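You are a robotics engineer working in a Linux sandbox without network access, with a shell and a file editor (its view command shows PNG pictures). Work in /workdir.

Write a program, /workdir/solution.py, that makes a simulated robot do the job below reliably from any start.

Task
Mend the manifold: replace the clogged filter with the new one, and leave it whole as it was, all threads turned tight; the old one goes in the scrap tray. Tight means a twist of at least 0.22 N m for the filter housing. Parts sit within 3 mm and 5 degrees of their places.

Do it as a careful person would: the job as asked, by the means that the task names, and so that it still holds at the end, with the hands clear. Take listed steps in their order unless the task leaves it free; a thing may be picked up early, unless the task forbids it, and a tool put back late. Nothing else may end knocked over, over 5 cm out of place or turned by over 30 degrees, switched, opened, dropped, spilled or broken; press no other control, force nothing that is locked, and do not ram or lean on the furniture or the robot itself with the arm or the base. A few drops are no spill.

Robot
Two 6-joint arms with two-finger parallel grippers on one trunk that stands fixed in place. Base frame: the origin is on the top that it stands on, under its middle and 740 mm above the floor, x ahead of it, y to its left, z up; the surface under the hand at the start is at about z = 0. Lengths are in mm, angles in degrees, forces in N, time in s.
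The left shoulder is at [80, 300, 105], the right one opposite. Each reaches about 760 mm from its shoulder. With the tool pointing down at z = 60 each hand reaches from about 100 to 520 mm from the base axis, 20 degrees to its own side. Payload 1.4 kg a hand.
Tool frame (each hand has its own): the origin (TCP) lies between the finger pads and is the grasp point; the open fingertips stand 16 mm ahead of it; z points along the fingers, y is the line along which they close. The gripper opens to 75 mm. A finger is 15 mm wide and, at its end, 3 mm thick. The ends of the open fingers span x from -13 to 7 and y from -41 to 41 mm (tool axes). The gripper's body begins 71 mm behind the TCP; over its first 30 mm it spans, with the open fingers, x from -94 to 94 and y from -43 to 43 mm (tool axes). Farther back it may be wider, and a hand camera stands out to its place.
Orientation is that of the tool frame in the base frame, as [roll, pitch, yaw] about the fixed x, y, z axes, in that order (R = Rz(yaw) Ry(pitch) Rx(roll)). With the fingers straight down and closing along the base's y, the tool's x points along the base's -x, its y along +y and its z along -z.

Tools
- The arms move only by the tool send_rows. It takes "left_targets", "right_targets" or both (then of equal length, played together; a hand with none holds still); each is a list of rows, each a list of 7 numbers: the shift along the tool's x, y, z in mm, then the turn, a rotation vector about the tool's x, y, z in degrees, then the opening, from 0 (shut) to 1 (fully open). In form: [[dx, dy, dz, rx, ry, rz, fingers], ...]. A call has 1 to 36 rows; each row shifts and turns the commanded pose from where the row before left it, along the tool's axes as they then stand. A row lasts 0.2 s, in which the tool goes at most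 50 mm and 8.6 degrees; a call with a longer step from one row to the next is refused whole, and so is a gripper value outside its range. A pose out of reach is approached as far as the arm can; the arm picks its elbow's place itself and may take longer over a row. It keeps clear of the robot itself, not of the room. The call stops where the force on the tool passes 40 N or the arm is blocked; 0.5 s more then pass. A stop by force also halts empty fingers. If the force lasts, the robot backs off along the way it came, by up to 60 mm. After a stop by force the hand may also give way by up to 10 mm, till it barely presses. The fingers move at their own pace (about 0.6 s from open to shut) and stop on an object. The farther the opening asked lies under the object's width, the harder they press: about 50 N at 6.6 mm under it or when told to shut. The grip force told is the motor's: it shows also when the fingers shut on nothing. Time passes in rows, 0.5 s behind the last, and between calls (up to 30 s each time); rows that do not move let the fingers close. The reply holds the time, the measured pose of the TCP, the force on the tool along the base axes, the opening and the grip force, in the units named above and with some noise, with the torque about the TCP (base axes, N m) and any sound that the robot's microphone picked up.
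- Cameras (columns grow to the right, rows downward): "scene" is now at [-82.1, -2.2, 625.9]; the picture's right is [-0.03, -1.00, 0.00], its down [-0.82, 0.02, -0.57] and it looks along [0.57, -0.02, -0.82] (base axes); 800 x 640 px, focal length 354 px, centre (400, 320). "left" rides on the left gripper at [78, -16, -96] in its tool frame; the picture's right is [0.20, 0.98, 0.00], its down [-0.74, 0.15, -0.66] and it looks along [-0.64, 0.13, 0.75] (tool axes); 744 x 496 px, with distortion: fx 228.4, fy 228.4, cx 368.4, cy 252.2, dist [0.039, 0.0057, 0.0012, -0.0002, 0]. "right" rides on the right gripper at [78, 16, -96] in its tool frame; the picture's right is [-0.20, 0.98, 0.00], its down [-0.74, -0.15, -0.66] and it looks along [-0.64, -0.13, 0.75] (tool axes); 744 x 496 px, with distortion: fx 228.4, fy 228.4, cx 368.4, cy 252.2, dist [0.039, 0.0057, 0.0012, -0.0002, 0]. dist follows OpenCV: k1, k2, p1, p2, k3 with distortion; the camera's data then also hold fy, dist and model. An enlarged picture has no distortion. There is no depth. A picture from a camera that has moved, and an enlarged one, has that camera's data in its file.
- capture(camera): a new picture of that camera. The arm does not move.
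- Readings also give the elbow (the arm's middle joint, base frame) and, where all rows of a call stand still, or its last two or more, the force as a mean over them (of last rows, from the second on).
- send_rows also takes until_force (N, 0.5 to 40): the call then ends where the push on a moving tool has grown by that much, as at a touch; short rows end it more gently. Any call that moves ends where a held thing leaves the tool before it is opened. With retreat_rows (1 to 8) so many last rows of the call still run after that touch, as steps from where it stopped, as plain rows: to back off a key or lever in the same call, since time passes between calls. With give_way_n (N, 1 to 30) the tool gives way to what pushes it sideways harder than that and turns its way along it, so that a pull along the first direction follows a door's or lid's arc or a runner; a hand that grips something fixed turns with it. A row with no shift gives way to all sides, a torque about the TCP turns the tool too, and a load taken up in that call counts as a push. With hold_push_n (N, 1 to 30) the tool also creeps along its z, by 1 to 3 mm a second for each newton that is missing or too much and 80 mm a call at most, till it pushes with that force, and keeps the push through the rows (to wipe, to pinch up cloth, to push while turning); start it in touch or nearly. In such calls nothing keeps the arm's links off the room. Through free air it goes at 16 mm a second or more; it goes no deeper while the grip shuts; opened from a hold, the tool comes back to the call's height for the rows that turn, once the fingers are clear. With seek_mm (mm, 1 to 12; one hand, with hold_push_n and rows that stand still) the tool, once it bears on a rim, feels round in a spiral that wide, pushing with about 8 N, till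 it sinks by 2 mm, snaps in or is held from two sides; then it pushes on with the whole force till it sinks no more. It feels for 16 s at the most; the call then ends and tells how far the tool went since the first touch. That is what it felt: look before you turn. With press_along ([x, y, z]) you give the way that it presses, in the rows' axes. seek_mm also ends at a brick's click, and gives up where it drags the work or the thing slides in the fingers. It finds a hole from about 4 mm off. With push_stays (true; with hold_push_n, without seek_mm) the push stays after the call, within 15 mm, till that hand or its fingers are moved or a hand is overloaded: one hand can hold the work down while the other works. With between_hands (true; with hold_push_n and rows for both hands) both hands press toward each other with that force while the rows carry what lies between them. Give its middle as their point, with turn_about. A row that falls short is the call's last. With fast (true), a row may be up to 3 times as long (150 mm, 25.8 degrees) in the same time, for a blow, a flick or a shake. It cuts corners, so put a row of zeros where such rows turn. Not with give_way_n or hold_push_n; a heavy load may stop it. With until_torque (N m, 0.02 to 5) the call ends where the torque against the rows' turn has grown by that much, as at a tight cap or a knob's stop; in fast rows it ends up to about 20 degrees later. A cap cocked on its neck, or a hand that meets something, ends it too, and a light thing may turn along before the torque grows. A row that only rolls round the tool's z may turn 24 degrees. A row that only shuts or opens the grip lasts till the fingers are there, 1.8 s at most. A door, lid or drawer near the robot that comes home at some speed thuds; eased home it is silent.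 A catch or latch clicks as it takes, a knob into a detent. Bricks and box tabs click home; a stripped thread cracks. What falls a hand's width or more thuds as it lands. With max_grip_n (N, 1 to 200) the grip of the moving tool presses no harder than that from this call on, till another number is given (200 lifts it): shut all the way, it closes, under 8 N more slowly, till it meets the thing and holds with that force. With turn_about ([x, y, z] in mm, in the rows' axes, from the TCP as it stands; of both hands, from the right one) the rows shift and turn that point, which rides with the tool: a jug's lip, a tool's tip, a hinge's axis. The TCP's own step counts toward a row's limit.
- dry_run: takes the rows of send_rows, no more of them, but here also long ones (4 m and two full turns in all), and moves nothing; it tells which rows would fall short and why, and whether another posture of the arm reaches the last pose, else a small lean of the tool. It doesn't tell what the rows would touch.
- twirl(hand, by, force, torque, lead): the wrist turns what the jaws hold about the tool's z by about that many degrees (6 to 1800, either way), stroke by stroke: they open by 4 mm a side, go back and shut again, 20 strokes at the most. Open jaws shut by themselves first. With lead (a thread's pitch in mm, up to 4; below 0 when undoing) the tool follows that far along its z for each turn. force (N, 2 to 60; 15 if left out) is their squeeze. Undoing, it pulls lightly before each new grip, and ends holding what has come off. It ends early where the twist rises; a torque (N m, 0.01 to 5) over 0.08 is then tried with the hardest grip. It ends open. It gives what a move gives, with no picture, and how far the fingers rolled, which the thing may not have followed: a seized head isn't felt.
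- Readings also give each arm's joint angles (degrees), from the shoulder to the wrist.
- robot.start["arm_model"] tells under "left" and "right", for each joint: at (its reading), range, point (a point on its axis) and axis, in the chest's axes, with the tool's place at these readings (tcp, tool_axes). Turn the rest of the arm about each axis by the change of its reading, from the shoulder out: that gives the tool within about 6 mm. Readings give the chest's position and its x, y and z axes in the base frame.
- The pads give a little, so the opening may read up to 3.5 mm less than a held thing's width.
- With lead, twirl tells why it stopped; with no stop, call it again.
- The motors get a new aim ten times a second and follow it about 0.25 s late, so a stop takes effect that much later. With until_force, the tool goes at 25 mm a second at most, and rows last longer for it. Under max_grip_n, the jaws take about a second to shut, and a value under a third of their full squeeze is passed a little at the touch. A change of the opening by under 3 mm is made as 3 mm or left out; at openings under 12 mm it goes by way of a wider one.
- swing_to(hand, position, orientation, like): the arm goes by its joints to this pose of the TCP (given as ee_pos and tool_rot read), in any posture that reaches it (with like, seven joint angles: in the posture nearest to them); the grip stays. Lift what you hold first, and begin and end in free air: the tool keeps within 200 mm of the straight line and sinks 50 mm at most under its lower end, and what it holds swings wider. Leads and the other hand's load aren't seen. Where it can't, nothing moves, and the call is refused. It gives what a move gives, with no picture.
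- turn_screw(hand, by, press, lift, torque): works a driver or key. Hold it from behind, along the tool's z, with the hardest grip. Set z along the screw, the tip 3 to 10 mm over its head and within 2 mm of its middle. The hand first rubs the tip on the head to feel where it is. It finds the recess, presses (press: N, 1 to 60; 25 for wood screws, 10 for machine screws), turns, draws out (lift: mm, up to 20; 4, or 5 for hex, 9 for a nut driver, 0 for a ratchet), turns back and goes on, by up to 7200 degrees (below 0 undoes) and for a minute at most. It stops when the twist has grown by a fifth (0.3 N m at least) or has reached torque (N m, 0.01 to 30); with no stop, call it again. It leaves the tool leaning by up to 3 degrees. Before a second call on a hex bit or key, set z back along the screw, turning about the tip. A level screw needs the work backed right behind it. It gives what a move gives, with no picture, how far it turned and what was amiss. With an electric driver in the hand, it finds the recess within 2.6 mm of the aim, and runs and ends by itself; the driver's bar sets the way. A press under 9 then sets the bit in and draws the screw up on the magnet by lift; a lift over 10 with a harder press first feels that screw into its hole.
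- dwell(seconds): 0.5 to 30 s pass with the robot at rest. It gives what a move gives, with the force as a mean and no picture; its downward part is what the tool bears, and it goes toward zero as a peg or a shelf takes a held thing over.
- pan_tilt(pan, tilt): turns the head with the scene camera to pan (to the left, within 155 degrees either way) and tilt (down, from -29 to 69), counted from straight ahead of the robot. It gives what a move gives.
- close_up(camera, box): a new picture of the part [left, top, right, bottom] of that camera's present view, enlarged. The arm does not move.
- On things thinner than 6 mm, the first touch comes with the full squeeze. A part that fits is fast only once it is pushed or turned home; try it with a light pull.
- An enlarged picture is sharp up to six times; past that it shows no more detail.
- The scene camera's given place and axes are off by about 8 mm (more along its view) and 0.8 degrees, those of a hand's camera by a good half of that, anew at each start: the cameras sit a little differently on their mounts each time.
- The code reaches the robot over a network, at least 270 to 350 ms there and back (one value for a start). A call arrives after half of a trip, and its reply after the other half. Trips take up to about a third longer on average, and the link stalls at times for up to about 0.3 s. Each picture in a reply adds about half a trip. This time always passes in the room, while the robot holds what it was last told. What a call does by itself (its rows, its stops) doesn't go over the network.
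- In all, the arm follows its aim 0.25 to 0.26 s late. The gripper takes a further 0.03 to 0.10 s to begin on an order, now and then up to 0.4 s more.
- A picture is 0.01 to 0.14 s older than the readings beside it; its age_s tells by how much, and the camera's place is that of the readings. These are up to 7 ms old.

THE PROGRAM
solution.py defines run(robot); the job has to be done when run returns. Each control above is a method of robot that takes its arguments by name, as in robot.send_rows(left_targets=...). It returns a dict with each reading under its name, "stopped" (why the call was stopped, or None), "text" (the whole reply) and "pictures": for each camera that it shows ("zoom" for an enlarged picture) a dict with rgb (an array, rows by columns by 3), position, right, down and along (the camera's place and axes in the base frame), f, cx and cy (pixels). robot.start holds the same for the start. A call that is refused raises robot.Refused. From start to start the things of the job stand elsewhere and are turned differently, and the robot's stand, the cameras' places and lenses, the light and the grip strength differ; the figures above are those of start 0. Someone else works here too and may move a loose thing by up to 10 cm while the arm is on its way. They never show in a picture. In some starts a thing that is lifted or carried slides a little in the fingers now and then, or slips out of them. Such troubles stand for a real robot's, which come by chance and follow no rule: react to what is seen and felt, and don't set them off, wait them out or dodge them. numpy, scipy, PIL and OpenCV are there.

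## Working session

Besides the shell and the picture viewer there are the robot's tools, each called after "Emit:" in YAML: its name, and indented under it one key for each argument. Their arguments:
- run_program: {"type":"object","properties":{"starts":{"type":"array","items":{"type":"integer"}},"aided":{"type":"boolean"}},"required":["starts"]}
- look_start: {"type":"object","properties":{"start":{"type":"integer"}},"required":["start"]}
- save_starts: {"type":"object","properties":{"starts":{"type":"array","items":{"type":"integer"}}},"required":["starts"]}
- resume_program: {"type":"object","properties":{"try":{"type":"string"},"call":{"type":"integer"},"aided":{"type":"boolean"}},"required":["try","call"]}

Start 0 reads:
time: 0.0
left_ee_pos: [394.8, 296.0, 117.7]
left_tool_rot: [-179.7, -1.5, -179.9]
left_force: [-0.4, 0.7, 0.7]
left_moment: [0.02, 0.02, -0.01]
left_gripper_width: 75.0
left_finger_force: 0.0
left_joint angles: [0.5, 25.3, 0.0, 75.5, 80.7, 89.7, 0.6]
left_elbow: [193.0, 298.9, 344.0]
right_ee_pos: [398.6, -294.4, 123.0]
right_tool_rot: [179.1, -0.7, -179.9]
right_force: [-0.2, -0.5, 0.0]
right_moment: [0.02, -0.01, 0.0]
right_gripper_width: 75.0
right_finger_force: 0.1
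right_joint angles: [0.5, 25.6, 0.0, 73.7, 81.4, 89.1, 0.3]
right_elbow: [193.8, -299.0, 343.0]
chest position: [-0.1, -0.1, 105.0]
chest axes: [[1.0, 0.0, 0.0], [0.0, 1.0, 0.0], [0.0, 0.0, 1.0]]
head pan, tilt: [-1.6, 55.1]
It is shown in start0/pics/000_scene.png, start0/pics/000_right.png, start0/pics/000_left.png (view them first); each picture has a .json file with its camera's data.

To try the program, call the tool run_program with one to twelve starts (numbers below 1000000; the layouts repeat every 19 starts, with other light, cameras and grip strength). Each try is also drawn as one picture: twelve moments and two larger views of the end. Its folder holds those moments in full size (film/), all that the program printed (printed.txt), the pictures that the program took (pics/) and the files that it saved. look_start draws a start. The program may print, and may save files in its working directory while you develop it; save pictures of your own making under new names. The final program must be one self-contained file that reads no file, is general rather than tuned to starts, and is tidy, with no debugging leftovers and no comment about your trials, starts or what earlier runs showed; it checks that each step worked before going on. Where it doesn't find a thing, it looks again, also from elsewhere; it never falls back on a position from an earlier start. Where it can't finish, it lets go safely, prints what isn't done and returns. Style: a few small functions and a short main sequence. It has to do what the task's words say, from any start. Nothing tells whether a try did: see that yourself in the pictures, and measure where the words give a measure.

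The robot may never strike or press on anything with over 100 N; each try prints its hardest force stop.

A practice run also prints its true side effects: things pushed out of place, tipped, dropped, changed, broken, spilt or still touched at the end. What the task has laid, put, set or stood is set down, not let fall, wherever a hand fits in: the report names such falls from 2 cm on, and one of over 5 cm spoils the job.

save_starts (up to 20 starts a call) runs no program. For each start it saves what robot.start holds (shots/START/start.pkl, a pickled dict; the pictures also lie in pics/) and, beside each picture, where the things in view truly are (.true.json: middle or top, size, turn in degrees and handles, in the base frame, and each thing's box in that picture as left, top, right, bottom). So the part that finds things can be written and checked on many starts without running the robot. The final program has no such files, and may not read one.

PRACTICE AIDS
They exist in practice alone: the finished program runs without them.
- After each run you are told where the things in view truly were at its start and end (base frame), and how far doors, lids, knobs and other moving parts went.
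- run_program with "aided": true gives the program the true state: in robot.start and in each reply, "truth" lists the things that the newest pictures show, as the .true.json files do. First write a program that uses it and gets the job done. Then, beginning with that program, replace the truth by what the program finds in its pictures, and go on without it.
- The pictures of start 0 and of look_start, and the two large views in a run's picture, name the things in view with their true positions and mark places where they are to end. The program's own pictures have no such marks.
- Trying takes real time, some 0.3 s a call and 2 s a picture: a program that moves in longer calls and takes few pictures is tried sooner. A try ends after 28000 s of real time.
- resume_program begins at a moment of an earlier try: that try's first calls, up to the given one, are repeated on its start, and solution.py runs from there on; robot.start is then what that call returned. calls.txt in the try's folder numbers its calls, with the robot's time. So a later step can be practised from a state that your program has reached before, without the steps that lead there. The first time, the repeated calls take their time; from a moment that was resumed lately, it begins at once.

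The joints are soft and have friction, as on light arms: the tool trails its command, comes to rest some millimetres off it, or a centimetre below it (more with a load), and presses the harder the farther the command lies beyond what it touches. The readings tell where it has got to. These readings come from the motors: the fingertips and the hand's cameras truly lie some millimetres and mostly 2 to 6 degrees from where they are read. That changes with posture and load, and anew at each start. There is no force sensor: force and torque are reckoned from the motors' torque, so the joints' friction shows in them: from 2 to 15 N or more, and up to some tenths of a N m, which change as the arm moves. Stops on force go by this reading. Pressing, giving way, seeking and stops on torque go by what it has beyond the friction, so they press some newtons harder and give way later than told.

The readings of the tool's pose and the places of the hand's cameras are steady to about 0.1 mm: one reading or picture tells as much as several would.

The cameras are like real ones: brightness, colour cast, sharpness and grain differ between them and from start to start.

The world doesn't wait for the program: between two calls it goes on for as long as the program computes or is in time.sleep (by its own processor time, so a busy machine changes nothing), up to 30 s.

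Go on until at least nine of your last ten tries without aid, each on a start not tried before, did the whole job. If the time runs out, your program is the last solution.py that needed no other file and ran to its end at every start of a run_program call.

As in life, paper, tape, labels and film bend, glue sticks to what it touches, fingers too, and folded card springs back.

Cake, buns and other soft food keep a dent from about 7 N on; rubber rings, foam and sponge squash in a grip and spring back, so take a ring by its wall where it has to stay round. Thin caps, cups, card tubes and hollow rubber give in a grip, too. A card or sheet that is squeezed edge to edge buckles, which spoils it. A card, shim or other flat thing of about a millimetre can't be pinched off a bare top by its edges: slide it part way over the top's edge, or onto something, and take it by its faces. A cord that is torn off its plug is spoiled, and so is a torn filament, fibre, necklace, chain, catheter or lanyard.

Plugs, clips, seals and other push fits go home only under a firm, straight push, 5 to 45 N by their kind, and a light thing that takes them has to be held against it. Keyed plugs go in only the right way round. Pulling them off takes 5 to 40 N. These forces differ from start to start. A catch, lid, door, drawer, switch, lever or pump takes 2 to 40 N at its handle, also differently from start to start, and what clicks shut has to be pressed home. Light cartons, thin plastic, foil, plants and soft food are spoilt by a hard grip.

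```bash
cd /workdir && ls -laR . | head -50 && cat start0/pics/*.json; nproc; free -g; python3 -c "import cv2, scipy, numpy, sys; print(cv2.__version__, scipy.__version__, numpy.__version__, sys.version)"
```

```text
.:
total 16
drwxr-xr-x  4 agent agent 4096 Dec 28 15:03 .
drwxr-xr-x 22 root  root  4096 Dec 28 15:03 ..
drwxr-xr-x  2 agent agent 4096 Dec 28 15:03 pics
drwxr-xr-x  3 agent agent 4096 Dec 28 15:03 start0

./pics:
total 8
drwxr-xr-x 2 agent agent 4096 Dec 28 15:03 .
drwxr-xr-x 4 agent agent 4096 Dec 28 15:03 ..

./start0:
total 12
drwxr-xr-x 3 agent agent 4096 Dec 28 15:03 .
drwxr-xr-x 4 agent agent 4096 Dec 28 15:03 ..
drwxr-xr-x 2 agent agent 4096 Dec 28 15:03 pics

./start0/pics:
total 1540
drwxr-xr-x 2 agent agent   4096 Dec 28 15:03 .
drwxr-xr-x 3 agent agent   4096 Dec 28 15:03 ..
-rw-r--r-- 1 agent agent    273 Jan  1  1970 000_left.json
-rw-r--r-- 1 agent agent 464186 Jan  1  1970 000_left.png
-rw-r--r-- 1 agent agent    273 Jan  1  1970 000_right.json
-rw-r--r-- 1 agent agent 401111 Jan  1  1970 000_right.png
-rw-r--r-- 1 agent agent    192 Jan  1  1970 000_scene.json
-rw-r--r-- 1 agent agent 685688 Jan  1  1970 000_scene.png
{"position": [319.4, 280.8, 216.6], "right": [-0.2049, 0.9787, -0.0006], "down": [0.7546, 0.1584, 0.6367], "along": [0.6233, 0.1301, -0.7711], "f": 228.4, "cx": 368.4, "cy": 252.2, "fy": 228.4, "dist": [0.039, 0.0057, 0.0012, -0.0002, 0], "model": "radial", "age_s": 0.029}{"position": [321.7, -279.5, 220.7], "right": [0.2003, 0.9797, 0.0116], "down": [0.7469, -0.1603, 0.6453], "along": [0.634, -0.1205, -0.7639], "f": 228.4, "cx": 368.4, "cy": 252.2, "fy": 228.4, "dist": [0.039, 0.0057, 0.0012, -0.0002, 0], "model": "radial", "age_s": 0.033}{"position": [-82.1, -2.2, 625.9], "right": [-0.0282, -0.9996, 0.0], "down": [-0.82, 0.0231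, -0.5719], "along": [0.5717, -0.0161, -0.8203], "f": 354.5, "cx": 400.0, "cy": 320.0, "age_s": 0.02}2
               total        used        free      shared  buff/cache   available
Mem:               3           0           3           0           0           3
Swap:              0           0           0
4.12.0 1.16.1 2.3.5 3.13.15 (main, Aug  5 2026, 12:25:43) [GCC 15.3.0]
```

View /workdir/start0/pics/000_scene.png

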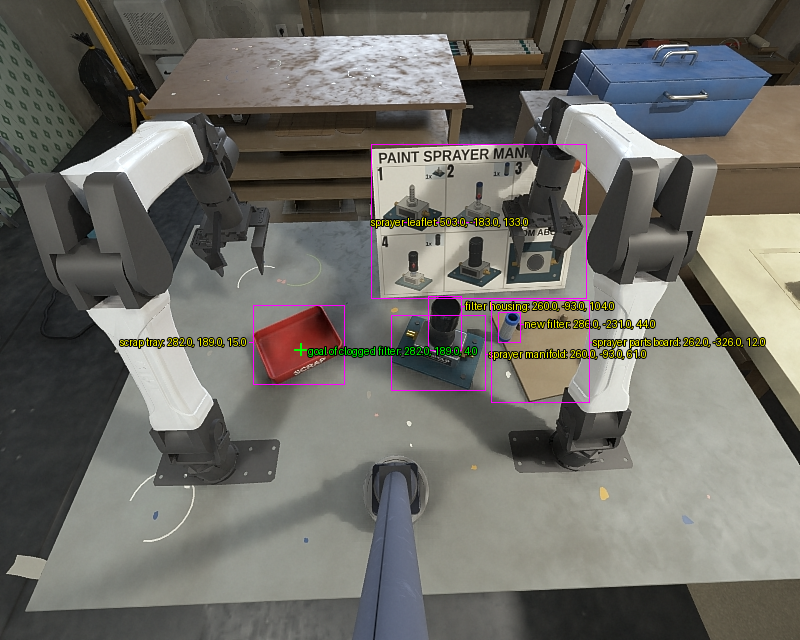

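View /workdir/start0/pics/000_right.png

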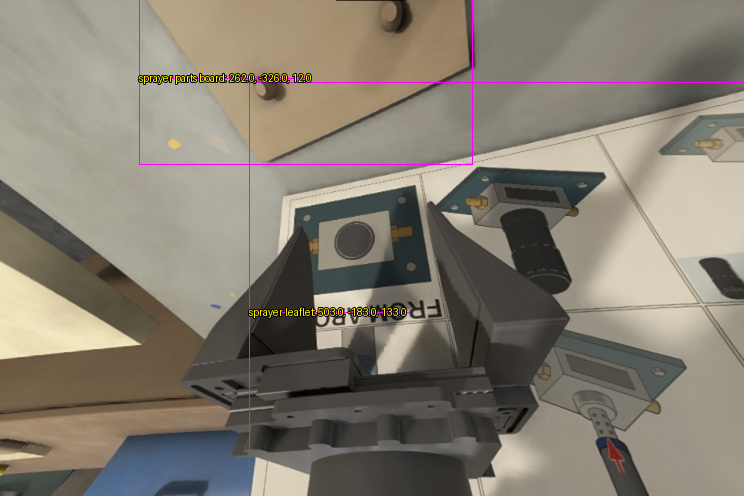

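View /workdir/start0/pics/000_left.png

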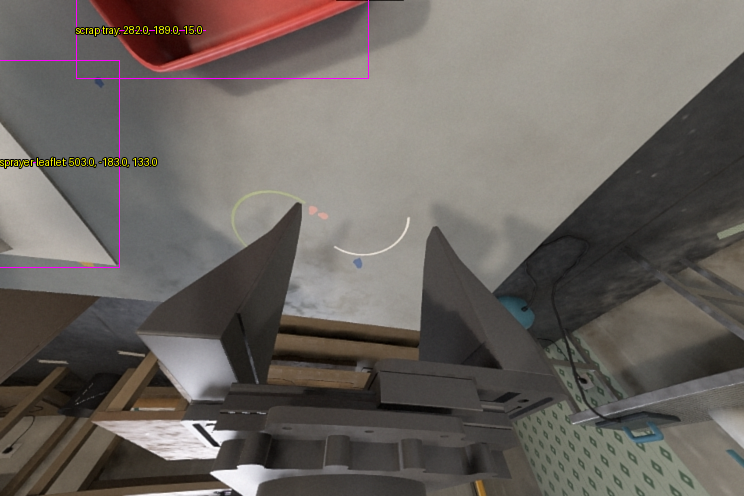

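Emit:
save_starts:
  starts: [0,1,2,3,4,5,6,7,8,9,10,11,12,13,14,15,16,17,18]

```text
shots/0: start.pkl, pics/000_scene.true.json, pics/000_right.true.json, pics/000_left.true.json
shots/1: start.pkl, pics/000_scene.true.json, pics/000_right.true.json, pics/000_left.true.json
shots/2: start.pkl, pics/000_scene.true.json, pics/000_right.true.json, pics/000_left.true.json
shots/3: start.pkl, pics/000_scene.true.json, pics/000_right.true.json, pics/000_left.true.json
shots/4: start.pkl, pics/000_scene.true.json, pics/000_right.true.json, pics/000_left.true.json
shots/5: start.pkl, pics/000_scene.true.json, pics/000_right.true.json, pics/000_left.true.json
shots/6: start.pkl, pics/000_scene.true.json, pics/000_right.true.json, pics/000_left.true.json
shots/7: start.pkl, pics/000_scene.true.json, pics/000_right.true.json, pics/000_left.true.json
shots/8: start.pkl, pics/000_scene.true.json, pics/000_right.true.json, pics/000_left.true.json
shots/9: start.pkl, pics/000_scene.true.json, pics/000_right.true.json, pics/000_left.true.json
shots/10: start.pkl, pics/000_scene.true.json, pics/000_right.true.json, pics/000_left.true.json
shots/11: start.pkl, pics/000_scene.true.json, pics/000_right.true.json, pics/000_left.true.json
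shots/12: start.pkl, pics/000_scene.true.json, pics/000_right.true.json, pics/000_left.true.json
shots/13: start.pkl, pics/000_scene.true.json, pics/000_right.true.json, pics/000_left.true.json
shots/14: start.pkl, pics/000_scene.true.json, pics/000_right.true.json, pics/000_left.true.json
shots/15: start.pkl, pics/000_scene.true.json, pics/000_right.true.json, pics/000_left.true.json
shots/16: start.pkl, pics/000_scene.true.json, pics/000_right.true.json, pics/000_left.true.json
shots/17: start.pkl, pics/000_scene.true.json, pics/000_right.true.json, pics/000_left.true.json
shots/18: start.pkl, pics/000_scene.true.json, pics/000_right.true.json, pics/000_left.true.json
```

```bash
cd /workdir && ls -R shots | head -40; cat shots/0/pics/*.true.json
```

```text
shots:
0
1
10
11
12
13
14
15
16
17
18
2
3
4
5
6
7
8
9

shots/0:
pics
start.pkl

shots/0/pics:
000_left.json
000_left.png
000_left.true.json
000_right.json
000_right.png
000_right.true.json
000_scene.json
000_scene.png
000_scene.true.json

shots/1:
pics
start.pkl

{"time_s": 0.0, "things": [{"name": "sprayer manifold", "centre": [260.0, -93.0, 61.0], "size": [160.0, 120.0, 121.0], "yaw": -114.0, "tilt": 0, "foot_top_z": [0.0, 121.0]}, {"name": "new filter", "centre": [286.0, -231.0, 44.0], "size": [27.0, 27.0, 70.0], "yaw": -134.0, "tilt": 0, "foot_top_z": [9.0, 79.0]}, {"name": "filter housing", "centre": [260.0, -93.0, 104.0], "size": [50.0, 48.0, 104.0], "yaw": -114.0, "tilt": 0, "foot_top_z": [52.0, 156.0]}, {"name": "scrap tray inside", "top": [282.0, 189.0, 4.0], "size": [140.0, 110.0], "yaw": -62.0}, {"name": "sprayer leaflet", "centre": [503.0, -183.0, 133.0], "size": [420.0, 193.0, 265.0], "yaw": -88.0, "tilt": 0, "foot_top_z": [0.0, 265.0], "box": [-49, 60, 119, 267]}, {"name": "sprayer parts board", "centre":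 [262.0, -326.0, 12.0], "size": [190.0, 200.0, 23.0], "yaw": -80.0, "tilt": 0, "foot_top_z": [0.0, 23.0]}, {"name": "scrap tray", "centre": [282.0, 189.0, 15.0], "size": [150.0, 120.0, 30.0], "yaw": -62.0, "tilt": 0, "foot_top_z": [0.0, 30.0], "box": [76, -18, 368, 78]}]}{"time_s": 0.0, "things": [{"name": "sprayer manifold", "centre": [260.0, -93.0, 61.0], "size": [160.0, 120.0, 121.0], "yaw": -114.0, "tilt": 0, "foot_top_z": [0.0, 121.0]}, {"name": "new filter", "centre": [286.0, -231.0, 44.0], "size": [27.0, 27.0, 70.0], "yaw": -134.0, "tilt": 0, "foot_top_z": [9.0, 79.0]}, {"name": "filter housing", "centre": [260.0, -93.0, 104.0], "size": [50.0, 48.0, 104.0], "yaw": -114.0, "tilt": 0, "foot_top_z": [52.0, 156.0]}, {"name": "scrap tray inside", "top": [282.0, 189.0, 4.0], "size": [140.0, 110.0], "yaw": -62.0}, {"name": "sprayer leaflet", "centre": [503.0, -183.0, 133.0], "size": [420.0, 193.0, 265.0], "yaw": -88.0, "tilt": 0, "foot_top_z": [0.0, 265.0], "box": [249, 82, 803, 545]}, {"name": "sprayer parts board", "centre": [262.0, -326.0, 12.0], "size": [190.0, 200.0, 23.0], "yaw": -80.0, "tilt": 0, "foot_top_z": [0.0, 23.0], "box": [139, -11, 472, 164]}, {"name": "scrap tray", "centre": [282.0, 189.0, 15.0], "size": [150.0, 120.0, 30.0], "yaw": -62.0, "tilt": 0, "foot_top_z": [0.0, 30.0]}]}{"time_s": 0.0, "things": [{"name": "sprayer manifold", "centre": [260.0, -93.0, 61.0], "size": [160.0, 120.0, 121.0], "yaw": -114.0, "tilt": 0, "foot_top_z": [0.0, 121.0], "box": [391, 315, 485, 390]}, {"name": "new filter", "centre": [286.0, -231.0, 44.0], "size": [27.0, 27.0, 70.0], "yaw": -134.0, "tilt": 0, "foot_top_z": [9.0, 79.0], "box": [498, 312, 520, 342]}, {"name": "filter housing", "centre": [260.0, -93.0, 104.0], "size": [50.0, 48.0, 104.0], "yaw": -114.0, "tilt": 0,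 "foot_top_z": [52.0, 156.0], "box": [428, 296, 461, 350]}, {"name": "scrap tray inside", "top": [282.0, 189.0, 4.0], "size": [140.0, 110.0], "yaw": -62.0}, {"name": "sprayer leaflet", "centre": [503.0, -183.0, 133.0], "size": [420.0, 193.0, 265.0], "yaw": -88.0, "tilt": 0, "foot_top_z": [0.0, 265.0], "box": [371, 144, 586, 298]}, {"name": "sprayer parts board", "centre": [262.0, -326.0, 12.0], "size": [190.0, 200.0, 23.0], "yaw": -80.0, "tilt": 0, "foot_top_z": [0.0, 23.0], "box": [491, 300, 589, 402]}, {"name": "scrap tray", "centre": [282.0, 189.0, 15.0], "size": [150.0, 120.0, 30.0], "yaw": -62.0, "tilt": 0, "foot_top_z": [0.0, 30.0], "box": [253, 305, 344, 384]}]}
```

```bash
cd /workdir && cat > show_truth.py <<'E'
import json
for s in range(19):
    t=json.load(open(f'shots/{s}/pics/000_scene.true.json'))['things']
    print(s)
    for x in t:
        if x['name']=='scrap tray inside': continue
        print('   ',x['name'],x['centre'],x['size'],x['yaw'],x['foot_top_z'])
E
python3 show_truth.py; python3 -c "
import pickle
d=pickle.load(open('shots/0/start.pkl','rb'))
for k,v in d.items():
    if k=='pictures':
        for c,p in v.items(): print(c,{a:(b if a!='rgb' else b.shape) for a,b in p.items()})
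    else: print(k,':',v)
"
```

```text
0
    sprayer manifold [260.0, -93.0, 61.0] [160.0, 120.0, 121.0] -114.0 [0.0, 121.0]
    new filter [286.0, -231.0, 44.0] [27.0, 27.0, 70.0] -134.0 [9.0, 79.0]
    filter housing [260.0, -93.0, 104.0] [50.0, 48.0, 104.0] -114.0 [52.0, 156.0]
    sprayer leaflet [503.0, -183.0, 133.0] [420.0, 193.0, 265.0] -88.0 [0.0, 265.0]
    sprayer parts board [262.0, -326.0, 12.0] [190.0, 200.0, 23.0] -80.0 [0.0, 23.0]
    scrap tray [282.0, 189.0, 15.0] [150.0, 120.0, 30.0] -62.0 [0.0, 30.0]
1
    sprayer manifold [285.0, 37.0, 61.0] [160.0, 120.0, 121.0] -78.0 [0.0, 121.0]
    new filter [287.0, -186.0, 44.0] [27.0, 27.0, 70.0] 151.0 [9.0, 79.0]
    filter housing [285.0, 37.0, 104.0] [50.0, 48.0, 104.0] -78.0 [52.0, 156.0]
    sprayer parts board [273.0, -275.0, 12.0] [190.0, 200.0, 23.0] -79.0 [0.0, 23.0]
    scrap tray [259.0, 319.0, 15.0] [150.0, 120.0, 30.0] -61.0 [0.0, 30.0]
    sprayer leaflet [526.0, -34.0, 133.0] [420.0, 193.0, 265.0] -89.0 [0.0, 265.0]
2
    sprayer manifold [337.0, 93.0, 61.0] [160.0, 120.0, 121.0] -149.0 [0.0, 121.0]
    new filter [290.0, -265.0, 44.0] [27.0, 27.0, 70.0] -154.0 [9.0, 79.0]
    filter housing [337.0, 93.0, 104.0] [50.0, 48.0, 104.0] -149.0 [52.0, 156.0]
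    scrap tray [310.0, 329.0, 15.0] [150.0, 120.0, 30.0] -66.0 [0.0, 30.0]
    sprayer parts board [272.0, -213.0, 12.0] [190.0, 200.0, 23.0] -105.0 [0.0, 23.0]
    sprayer leaflet [573.0, 110.0, 133.0] [420.0, 193.0, 265.0] -96.0 [0.0, 265.0]
3
    sprayer manifold [326.0, -27.0, 61.0] [160.0, 120.0, 121.0] -81.0 [0.0, 121.0]
    new filter [336.0, -238.0, 44.0] [27.0, 27.0, 70.0] 118.0 [9.0, 79.0]
    filter housing [326.0, -27.0, 104.0] [50.0, 48.0, 104.0] -81.0 [52.0, 156.0]
    sprayer parts board [318.0, -305.0, 12.0] [190.0, 200.0, 23.0] -103.0 [0.0, 23.0]
    scrap tray [274.0, 265.0, 15.0] [150.0, 120.0, 30.0] -79.0 [0.0, 30.0]
    sprayer leaflet [581.0, -23.0, 133.0] [420.0, 193.0, 265.0] -83.0 [0.0, 265.0]
4
    sprayer manifold [270.0, 34.0, 61.0] [160.0, 120.0, 121.0] -94.0 [0.0, 121.0]
    new filter [234.0, -292.0, 44.0] [27.0, 27.0, 70.0] 39.0 [9.0, 79.0]
    filter housing [270.0, 34.0, 104.0] [50.0, 48.0, 104.0] -94.0 [52.0, 156.0]
    sprayer parts board [267.0, -320.0, 12.0] [190.0, 200.0, 23.0] -74.0 [0.0, 23.0]
    scrap tray [254.0, 243.0, 15.0] [150.0, 120.0, 30.0] -102.0 [0.0, 30.0]
    sprayer leaflet [477.0, 36.0, 133.0] [420.0, 193.0, 265.0] -91.0 [0.0, 265.0]
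5
    sprayer manifold [154.0, -64.0, 61.0] [160.0, 120.0, 121.0] -65.0 [0.0, 121.0]
    new filter [293.0, -298.0, 44.0] [27.0, 27.0, 70.0] 149.0 [9.0, 79.0]
    filter housing [154.0, -64.0, 104.0] [50.0, 48.0, 104.0] -65.0 [52.0, 156.0]
    sprayer parts board [295.0, -353.0, 12.0] [190.0, 200.0, 23.0] -97.0 [0.0, 23.0]
    scrap tray [260.0, 144.0, 15.0] [150.0, 120.0, 30.0] -82.0 [0.0, 30.0]
    sprayer leaflet [494.0, 22.0, 133.0] [420.0, 193.0, 265.0] -87.0 [0.0, 265.0]
6
    sprayer manifold [315.0, 9.0, 61.0] [160.0, 120.0, 121.0] -133.0 [0.0, 121.0]
    new filter [296.0, -256.0, 44.0] [27.0, 27.0, 70.0] 159.0 [9.0, 79.0]
    filter housing [315.0, 9.0, 104.0] [50.0, 48.0, 104.0] -133.0 [52.0, 156.0]
    scrap tray [378.0, 243.0, 15.0] [150.0, 120.0, 30.0] -95.0 [0.0, 30.0]
    sprayer parts board [308.0, -266.0, 12.0] [190.0, 200.0, 23.0] -126.0 [0.0, 23.0]
    sprayer leaflet [587.0, -104.0, 133.0] [420.0, 193.0, 265.0] -92.0 [0.0, 265.0]
7
    sprayer manifold [187.0, 30.0, 61.0] [160.0, 120.0, 121.0] -106.0 [0.0, 121.0]
    new filter [267.0, -147.0, 44.0] [27.0, 27.0, 70.0] -99.0 [9.0, 79.0]
    filter housing [187.0, 30.0, 104.0] [50.0, 48.0, 104.0] -106.0 [52.0, 156.0]
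    scrap tray [243.0, 359.0, 15.0] [150.0, 120.0, 30.0] -95.0 [0.0, 30.0]
    sprayer parts board [255.0, -215.0, 12.0] [190.0, 200.0, 23.0] -72.0 [0.0, 23.0]
    sprayer leaflet [517.0, 56.0, 133.0] [420.0, 193.0, 265.0] -96.0 [0.0, 265.0]
8
    sprayer manifold [188.0, -11.0, 61.0] [160.0, 120.0, 121.0] -114.0 [0.0, 121.0]
    new filter [425.0, -247.0, 13.0] [27.0, 27.0, 70.0] -94.0 [-3.0, 29.0]
    filter housing [188.0, -11.0, 104.0] [50.0, 48.0, 104.0] -114.0 [52.0, 156.0]
    scrap tray [374.0, 225.0, 15.0] [150.0, 120.0, 30.0] -68.0 [0.0, 30.0]
    sprayer parts board [279.0, -285.0, 12.0] [190.0, 200.0, 23.0] -93.0 [0.0, 23.0]
    sprayer leaflet [587.0, 4.0, 133.0] [420.0, 193.0, 265.0] -93.0 [0.0, 265.0]
9
    sprayer manifold [256.0, 39.0, 61.0] [160.0, 120.0, 121.0] -62.0 [0.0, 121.0]
    new filter [392.0, -229.0, 44.0] [27.0, 27.0, 70.0] 159.0 [9.0, 79.0]
    filter housing [256.0, 39.0, 104.0] [50.0, 48.0, 104.0] -62.0 [52.0, 156.0]
    scrap tray [327.0, 295.0, 15.0] [150.0, 120.0, 30.0] -83.0 [0.0, 30.0]
    sprayer parts board [316.0, -211.0, 12.0] [190.0, 200.0, 23.0] -89.0 [0.0, 23.0]
    sprayer leaflet [558.0, 64.0, 133.0] [420.0, 193.0, 265.0] -93.0 [0.0, 265.0]
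10
    sprayer manifold [315.0, 23.0, 61.0] [160.0, 120.0, 121.0] -130.0 [0.0, 121.0]
    new filter [341.0, -256.0, 44.0] [27.0, 27.0, 70.0] 39.0 [9.0, 79.0]
    filter housing [315.0, 23.0, 104.0] [50.0, 48.0, 104.0] -130.0 [52.0, 156.0]
    scrap tray [349.0, 258.0, 15.0] [150.0, 120.0, 30.0] -66.0 [0.0, 30.0]
    sprayer parts board [338.0, -318.0, 12.0] [190.0, 200.0, 23.0] -113.0 [0.0, 23.0]
    sprayer leaflet [568.0, 50.0, 133.0] [420.0, 193.0, 265.0] -88.0 [0.0, 265.0]
11
    sprayer manifold [243.0, -4.0, 61.0] [160.0, 120.0, 121.0] -100.0 [0.0, 121.0]
    new filter [312.0, -314.0, 44.0] [27.0, 27.0, 70.0] -137.0 [9.0, 79.0]
    filter housing [243.0, -4.0, 104.0] [50.0, 48.0, 104.0] -100.0 [52.0, 156.0]
    scrap tray [326.0, 204.0, 15.0] [150.0, 120.0, 30.0] -120.0 [0.0, 30.0]
    sprayer parts board [276.0, -322.0, 12.0] [190.0, 200.0, 23.0] -75.0 [0.0, 23.0]
    sprayer leaflet [556.0, -79.0, 133.0] [420.0, 193.0, 265.0] -88.0 [0.0, 265.0]
12
    sprayer manifold [244.0, -9.0, 61.0] [160.0, 120.0, 121.0] -71.0 [0.0, 121.0]
    new filter [435.0, -217.0, 35.0] [27.0, 27.0, 70.0] -96.0 [0.0, 70.0]
    filter housing [244.0, -9.0, 104.0] [50.0, 48.0, 104.0] -71.0 [52.0, 156.0]
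    scrap tray [342.0, 261.0, 15.0] [150.0, 120.0, 30.0] -97.0 [0.0, 30.0]
    sprayer parts board [287.0, -312.0, 12.0] [190.0, 200.0, 23.0] -97.0 [0.0, 23.0]
    sprayer leaflet [584.0, -74.0, 133.0] [420.0, 193.0, 265.0] -91.0 [0.0, 265.0]
13
    sprayer manifold [327.0, -41.0, 61.0] [160.0, 120.0, 121.0] -66.0 [0.0, 121.0]
    new filter [362.0, -258.0, 44.0] [27.0, 27.0, 70.0] -49.0 [9.0, 79.0]
    filter housing [327.0, -41.0, 104.0] [50.0, 48.0, 104.0] -66.0 [52.0, 156.0]
    scrap tray [340.0, 256.0, 15.0] [150.0, 120.0, 30.0] -79.0 [0.0, 30.0]
    sprayer parts board [325.0, -274.0, 12.0] [190.0, 200.0, 23.0] -101.0 [0.0, 23.0]
    sprayer leaflet [590.0, 45.0, 133.0] [420.0, 193.0, 265.0] -88.0 [0.0, 265.0]
14
    sprayer manifold [249.0, 37.0, 61.0] [160.0, 120.0, 121.0] -116.0 [0.0, 121.0]
    new filter [324.0, -245.0, 44.0] [27.0, 27.0, 70.0] -170.0 [9.0, 79.0]
    filter housing [249.0, 37.0, 104.0] [50.0, 48.0, 104.0] -116.0 [52.0, 156.0]
    scrap tray [233.0, 244.0, 15.0] [150.0, 120.0, 30.0] -89.0 [0.0, 30.0]
    sprayer parts board [249.0, -192.0, 12.0] [190.0, 200.0, 23.0] -101.0 [0.0, 23.0]
    sprayer leaflet [501.0, -16.0, 133.0] [420.0, 193.0, 265.0] -89.0 [0.0, 265.0]
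15
    sprayer manifold [194.0, -83.0, 61.0] [160.0, 120.0, 121.0] -90.0 [0.0, 121.0]
    new filter [312.0, -328.0, 44.0] [27.0, 27.0, 70.0] 16.0 [9.0, 79.0]
    filter housing [194.0, -83.0, 104.0] [50.0, 48.0, 104.0] -90.0 [52.0, 156.0]
    scrap tray [335.0, 209.0, 15.0] [150.0, 120.0, 30.0] -100.0 [0.0, 30.0]
    sprayer parts board [255.0, -315.0, 12.0] [190.0, 200.0, 23.0] -104.0 [0.0, 23.0]
    sprayer leaflet [551.0, -98.0, 133.0] [420.0, 193.0, 265.0] -91.0 [0.0, 265.0]
16
    sprayer manifold [273.0, 22.0, 61.0] [160.0, 120.0, 121.0] -73.0 [0.0, 121.0]
    new filter [372.0, -220.0, 13.0] [27.0, 27.0, 70.0] -82.0 [-5.0, 32.0]
    filter housing [273.0, 22.0, 104.0] [50.0, 48.0, 104.0] -73.0 [52.0, 156.0]
    sprayer parts board [241.0, -273.0, 12.0] [190.0, 200.0, 23.0] -84.0 [0.0, 23.0]
    scrap tray [244.0, 232.0, 15.0] [150.0, 120.0, 30.0] -110.0 [0.0, 30.0]
    sprayer leaflet [523.0, 125.0, 133.0] [420.0, 193.0, 265.0] -83.0 [0.0, 265.0]
17
    sprayer manifold [277.0, -17.0, 61.0] [160.0, 120.0, 121.0] -101.0 [0.0, 121.0]
    new filter [346.0, -197.0, 44.0] [27.0, 27.0, 70.0] 78.0 [9.0, 79.0]
    filter housing [277.0, -17.0, 104.0] [50.0, 48.0, 104.0] -101.0 [52.0, 156.0]
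    sprayer parts board [250.0, -243.0, 12.0] [190.0, 200.0, 23.0] -88.0 [0.0, 23.0]
    sprayer leaflet [505.0, 123.0, 133.0] [420.0, 193.0, 265.0] -83.0 [0.0, 265.0]
    scrap tray [221.0, 211.0, 15.0] [150.0, 120.0, 30.0] -114.0 [0.0, 30.0]
18
    sprayer manifold [211.0, 31.0, 61.0] [160.0, 120.0, 121.0] -76.0 [0.0, 121.0]
    new filter [250.0, -218.0, 44.0] [27.0, 27.0, 70.0] -72.0 [9.0, 79.0]
    filter housing [211.0, 31.0, 104.0] [50.0, 48.0, 104.0] -76.0 [52.0, 156.0]
    sprayer parts board [284.0, -277.0, 12.0] [190.0, 200.0, 23.0] -101.0 [0.0, 23.0]
    scrap tray [263.0, 310.0, 15.0] [150.0, 120.0, 30.0] -101.0 [0.0, 30.0]
    sprayer leaflet [522.0, 80.0, 133.0] [420.0, 193.0, 265.0] -97.0 [0.0, 265.0]
stopped : None
text : time: 0.0
left_ee_pos: [394.8, 296.0, 117.7]
left_tool_rot: [-179.7, -1.5, -179.9]
left_force: [-0.4, 0.7, 0.7]
left_moment: [0.02, 0.02, -0.01]
left_gripper_width: 75.0
left_finger_force: 0.0
left_joint angles: [0.5, 25.3, 0.0, 75.5, 80.7, 89.7, 0.6]
left_elbow: [193.0, 298.9, 344.0]
right_ee_pos: [398.6, -294.4, 123.0]
right_tool_rot: [179.1, -0.7, -179.9]
right_force: [-0.2, -0.5, 0.0]
right_moment: [0.02, -0.01, 0.0]
right_gripper_width: 75.0
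right_finger_force: 0.1
right_joint angles: [0.5, 25.6, 0.0, 73.7, 81.4, 89.1, 0.3]
right_elbow: [193.8, -299.0, 343.0]
chest position: [-0.1, -0.1, 105.0]
chest axes: [[1.0, 0.0, 0.0], [0.0, 1.0, 0.0], [0.0, 0.0, 1.0]]
head pan, tilt: [-1.6, 55.1]
time : 0.0
left_ee_pos : [394.8, 296.0, 117.7]
left_tool_rot : [-179.7, -1.5, -179.9]
left_force : [-0.4, 0.7, 0.7]
left_moment : [0.02, 0.02, -0.01]
left_gripper_width : 75.0
left_finger_force : 0.0
left_joint angles : [0.5, 25.3, 0.0, 75.5, 80.7, 89.7, 0.6]
left_elbow : [193.0, 298.9, 344.0]
right_ee_pos : [398.6, -294.4, 123.0]
right_tool_rot : [179.1, -0.7, -179.9]
right_force : [-0.2, -0.5, 0.0]
right_moment : [0.02, -0.01, 0.0]
right_gripper_width : 75.0
right_finger_force : 0.1
right_joint angles : [0.5, 25.6, 0.0, 73.7, 81.4, 89.1, 0.3]
right_elbow : [193.8, -299.0, 343.0]
chest position : [-0.1, -0.1, 105.0]
chest axes : [[1.0, 0.0, 0.0], [0.0, 1.0, 0.0], [0.0, 0.0, 1.0]]
head pan, tilt : [-1.6, 55.1]
scene {'position': array([-82.1,  -2.2, 625.9]), 'right': array([-0.0282, -0.9996,  0.    ]), 'down': array([-0.82  ,  0.0231, -0.5719]), 'along': array([ 0.5717, -0.0161, -0.8203]), 'f': 354.5, 'cx': 400.0, 'cy': 320.0, 'age_s': 0.02, 'rgb': (640, 800, 3)}
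right {'position': array([ 321.7, -279.5,  220.7]), 'right': array([0.2003, 0.9797, 0.0116]), 'down': array([ 0.7469, -0.1603,  0.6453]), 'along': array([ 0.634 , -0.1205, -0.7639]), 'f': 228.4, 'cx': 368.4, 'cy': 252.2, 'fy': 228.4, 'dist': array([ 0.039 ,  0.0057,  0.0012, -0.0002,  0.    ]), 'model': 'radial', 'age_s': 0.033, 'rgb': (496, 744, 3)}
left {'position': array([319.4, 280.8, 216.6]), 'right': array([-2.049e-01,  9.787e-01, -6.000e-04]), 'down': array([0.7546, 0.1584, 0.6367]), 'along': array([ 0.6233,  0.1301, -0.7711]), 'f': 228.4, 'cx': 368.4, 'cy': 252.2, 'fy': 228.4, 'dist': array([ 0.039 ,  0.0057,  0.0012, -0.0002,  0.    ]), 'model': 'radial', 'age_s': 0.029, 'rgb': (496, 744, 3)}
arm_model : {'left': {'at': [0.47, 25.32, 0.0, 75.45, 80.69, 89.67, 0.56], 'range': [[-148.0, 173.0], [-88.0, 118.0], [0.0, 0.0], [2.0, 175.0], [-88.0, 88.0], [2.0, 178.0], [-118.0, 118.0]], 'point': [[60.0, 300.0, -40.9], [80.0, 299.8, 0.0], [80.0, 299.8, 0.0], [192.9, 298.9, 238.7], [444.8, 296.8, 251.8], [482.4, 296.5, 176.8], [442.0, 296.7, 142.5]], 'axis': [[0.0, 0.0, -1.0], [0.0082, 1.0, 0.0], [0.0, 0.0, 0.0], [0.0082, 1.0, 0.0], [0.0082, 1.0, 0.0], [0.9996, -0.0082, -0.0256], [0.0256, 0.0056, 0.9997]], 'slides': [False, False, False, False, False, False, False], 'tcp': [394.7, 295.9, 12.7], 'tool_axes': [[-0.9997, -0.0017, 0.0256], [-0.0018, 1.0, -0.0056], [-0.0256, -0.0056, -0.9997]]}, 'right': {'at': [0.46, 25.59, 0.0, 73.69, 81.41, 89.14, 0.32], 'range': [[-148.0, 173.0], [-88.0, 118.0], [0.0, 0.0], [2.0, 175.0], [-88.0, 88.0], [2.0, 178.0], [-118.0, 118.0]], 'point': [[60.0, -300.0, -40.9], [80.0, -299.8, 0.0], [80.0, -299.8, 0.0], [194.0, -298.9, 238.1], [445.5, -296.9, 257.8], [484.1, -296.6, 183.3], [444.2, -296.4, 148.5]], 'axis': [[0.0, 0.0, 1.0], [-0.0081,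 1.0, 0.0], [0.0, 0.0, 0.0], [-0.0081, 1.0, 0.0], [-0.0081, 1.0, 0.0], [-0.9999, -0.0081, 0.0122], [-0.0123, 0.0149, -0.9998]], 'slides': [False, False, False, False, False, False, False], 'tcp': [398.6, -294.5, 18.1], 'tool_axes': [[-0.9999, -0.0025, 0.0123], [-0.0023, 0.9999, 0.0149], [-0.0123, 0.0149, -0.9998]]}}
```

```bash
cd /workdir && mkdir -p tmp && python3 -c "
from PIL import Image
for n,rng in enumerate([range(0,6),range(6,12),range(12,19)]):
    W=Image.new('RGB',(1800,1200 if n==2 else 800))
    for i,s in enumerate(rng):
        im=Image.open(f'shots/{s}/pics/000_scene.png').crop((100,100,700,500))
        W.paste(im,((i%3)*600,(i//3)*400))
    W.save(f'tmp/m{n}.jpg',quality=90)
"
```

```text
(no output)
```

View /workdir/tmp/m0.jpg

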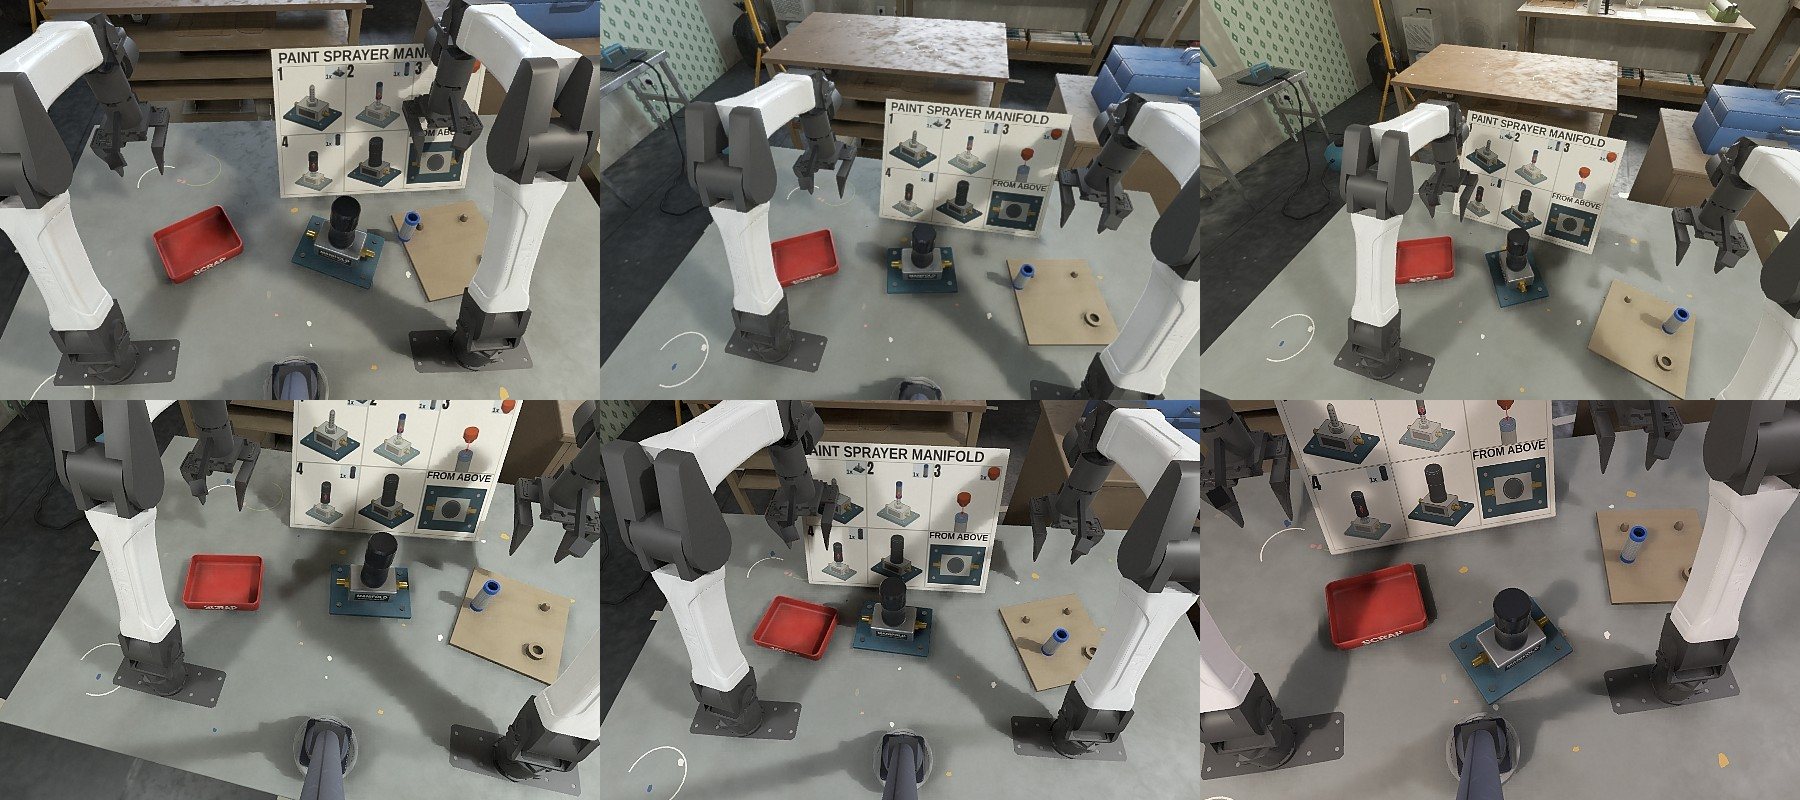

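View /workdir/tmp/m1.jpg

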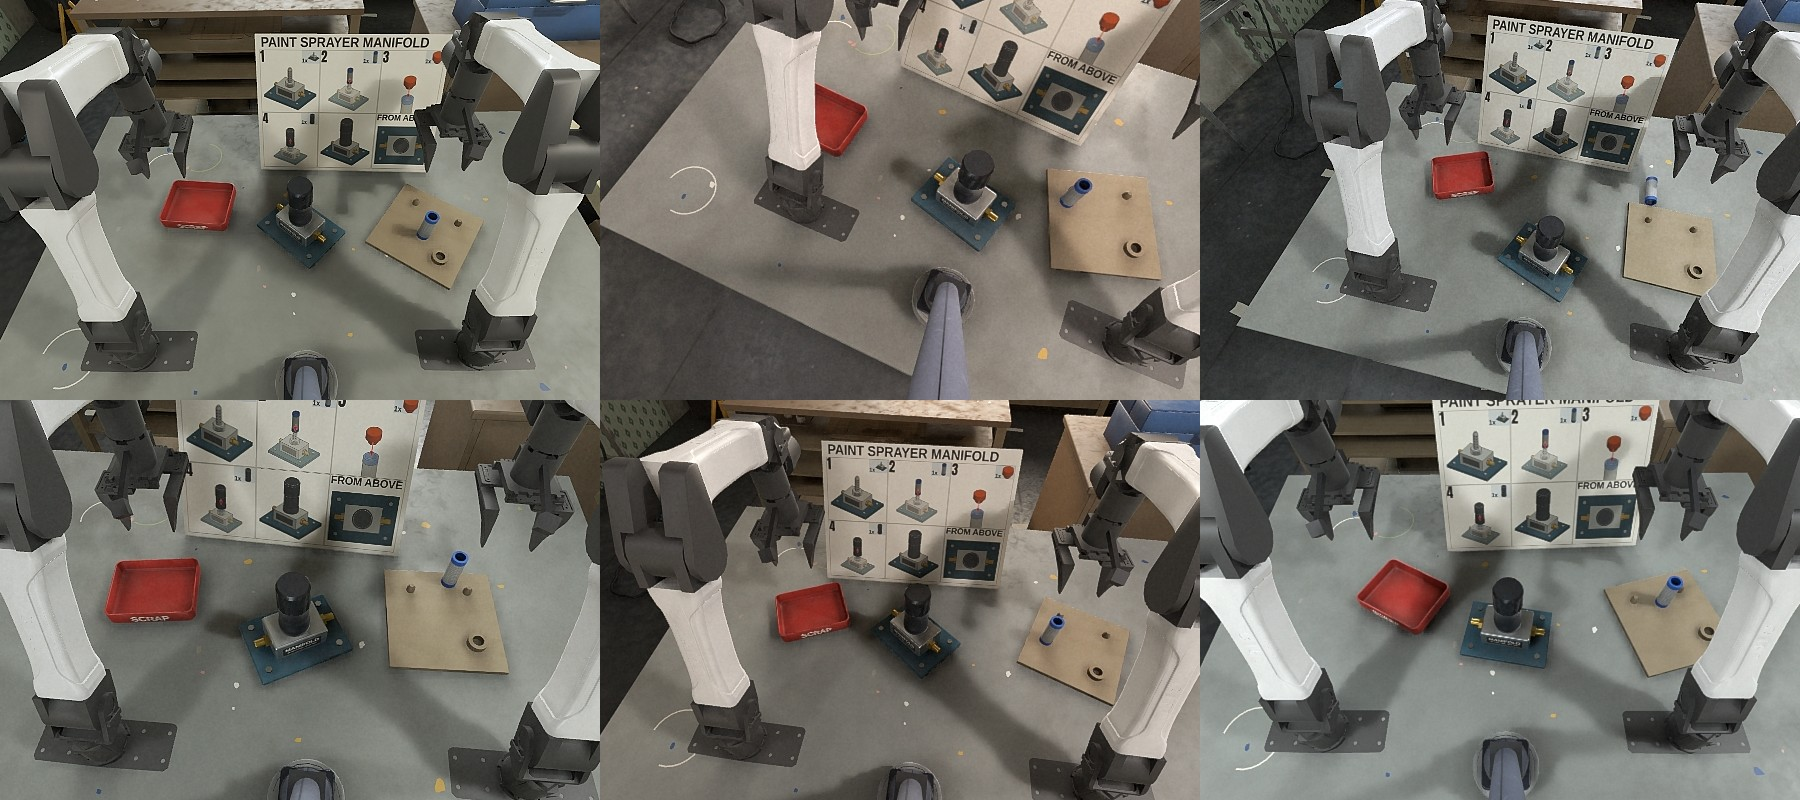

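View /workdir/tmp/m2.jpg

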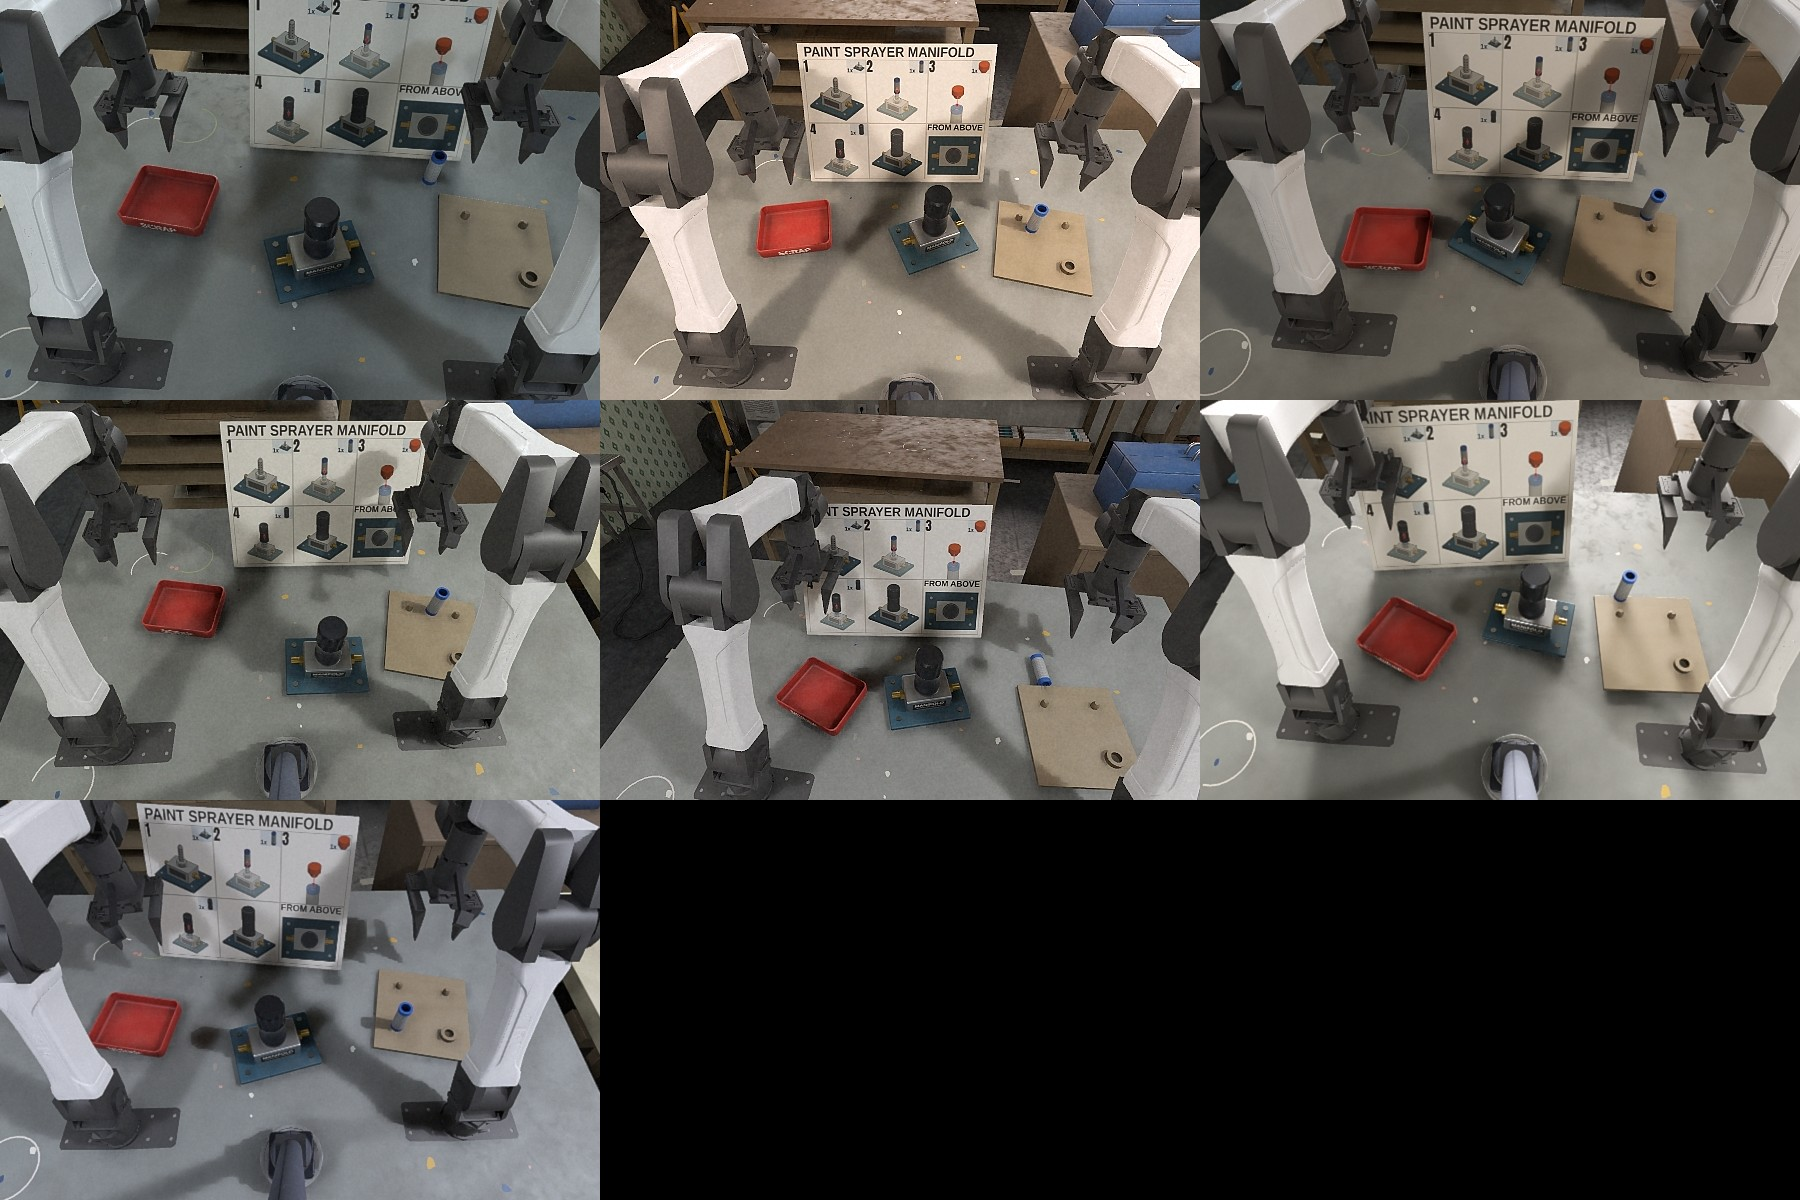

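```bash
cd /workdir && cat > solution.py <<'E'
import numpy as np
from PIL import Image
def run(robot):
    t={x['name']:x for x in robot.start['truth']} if isinstance(robot.start['truth'],list) else robot.start['truth']
    print(robot.start['truth'])
    p=robot.start['pictures']['scene']
    def px(X):
        d=np.array(X)-p['position']; z=d@p['along']
        return p['cx']+p['f']*(d@p['right'])/z, p['cy']+p['f']*(d@p['down'])/z
    for n,h in (('sprayer leaflet',110),('sprayer manifold',66),('sprayer parts board',66)):
        u,v=px(t[n]['centre'])
        r=robot.close_up(camera='scene',box=[int(u-h),int(v-h*.8),int(u+h),int(v+h*.8)])
        z=r['pictures']['zoom']
        print({a:(b if a!='rgb' else b.shape) for a,b in z.items()})
        print(r['text'])
        print(r.keys())
    print([a for a in dir(robot) if not a.startswith('_')])
E
```

```text
(no output)
```

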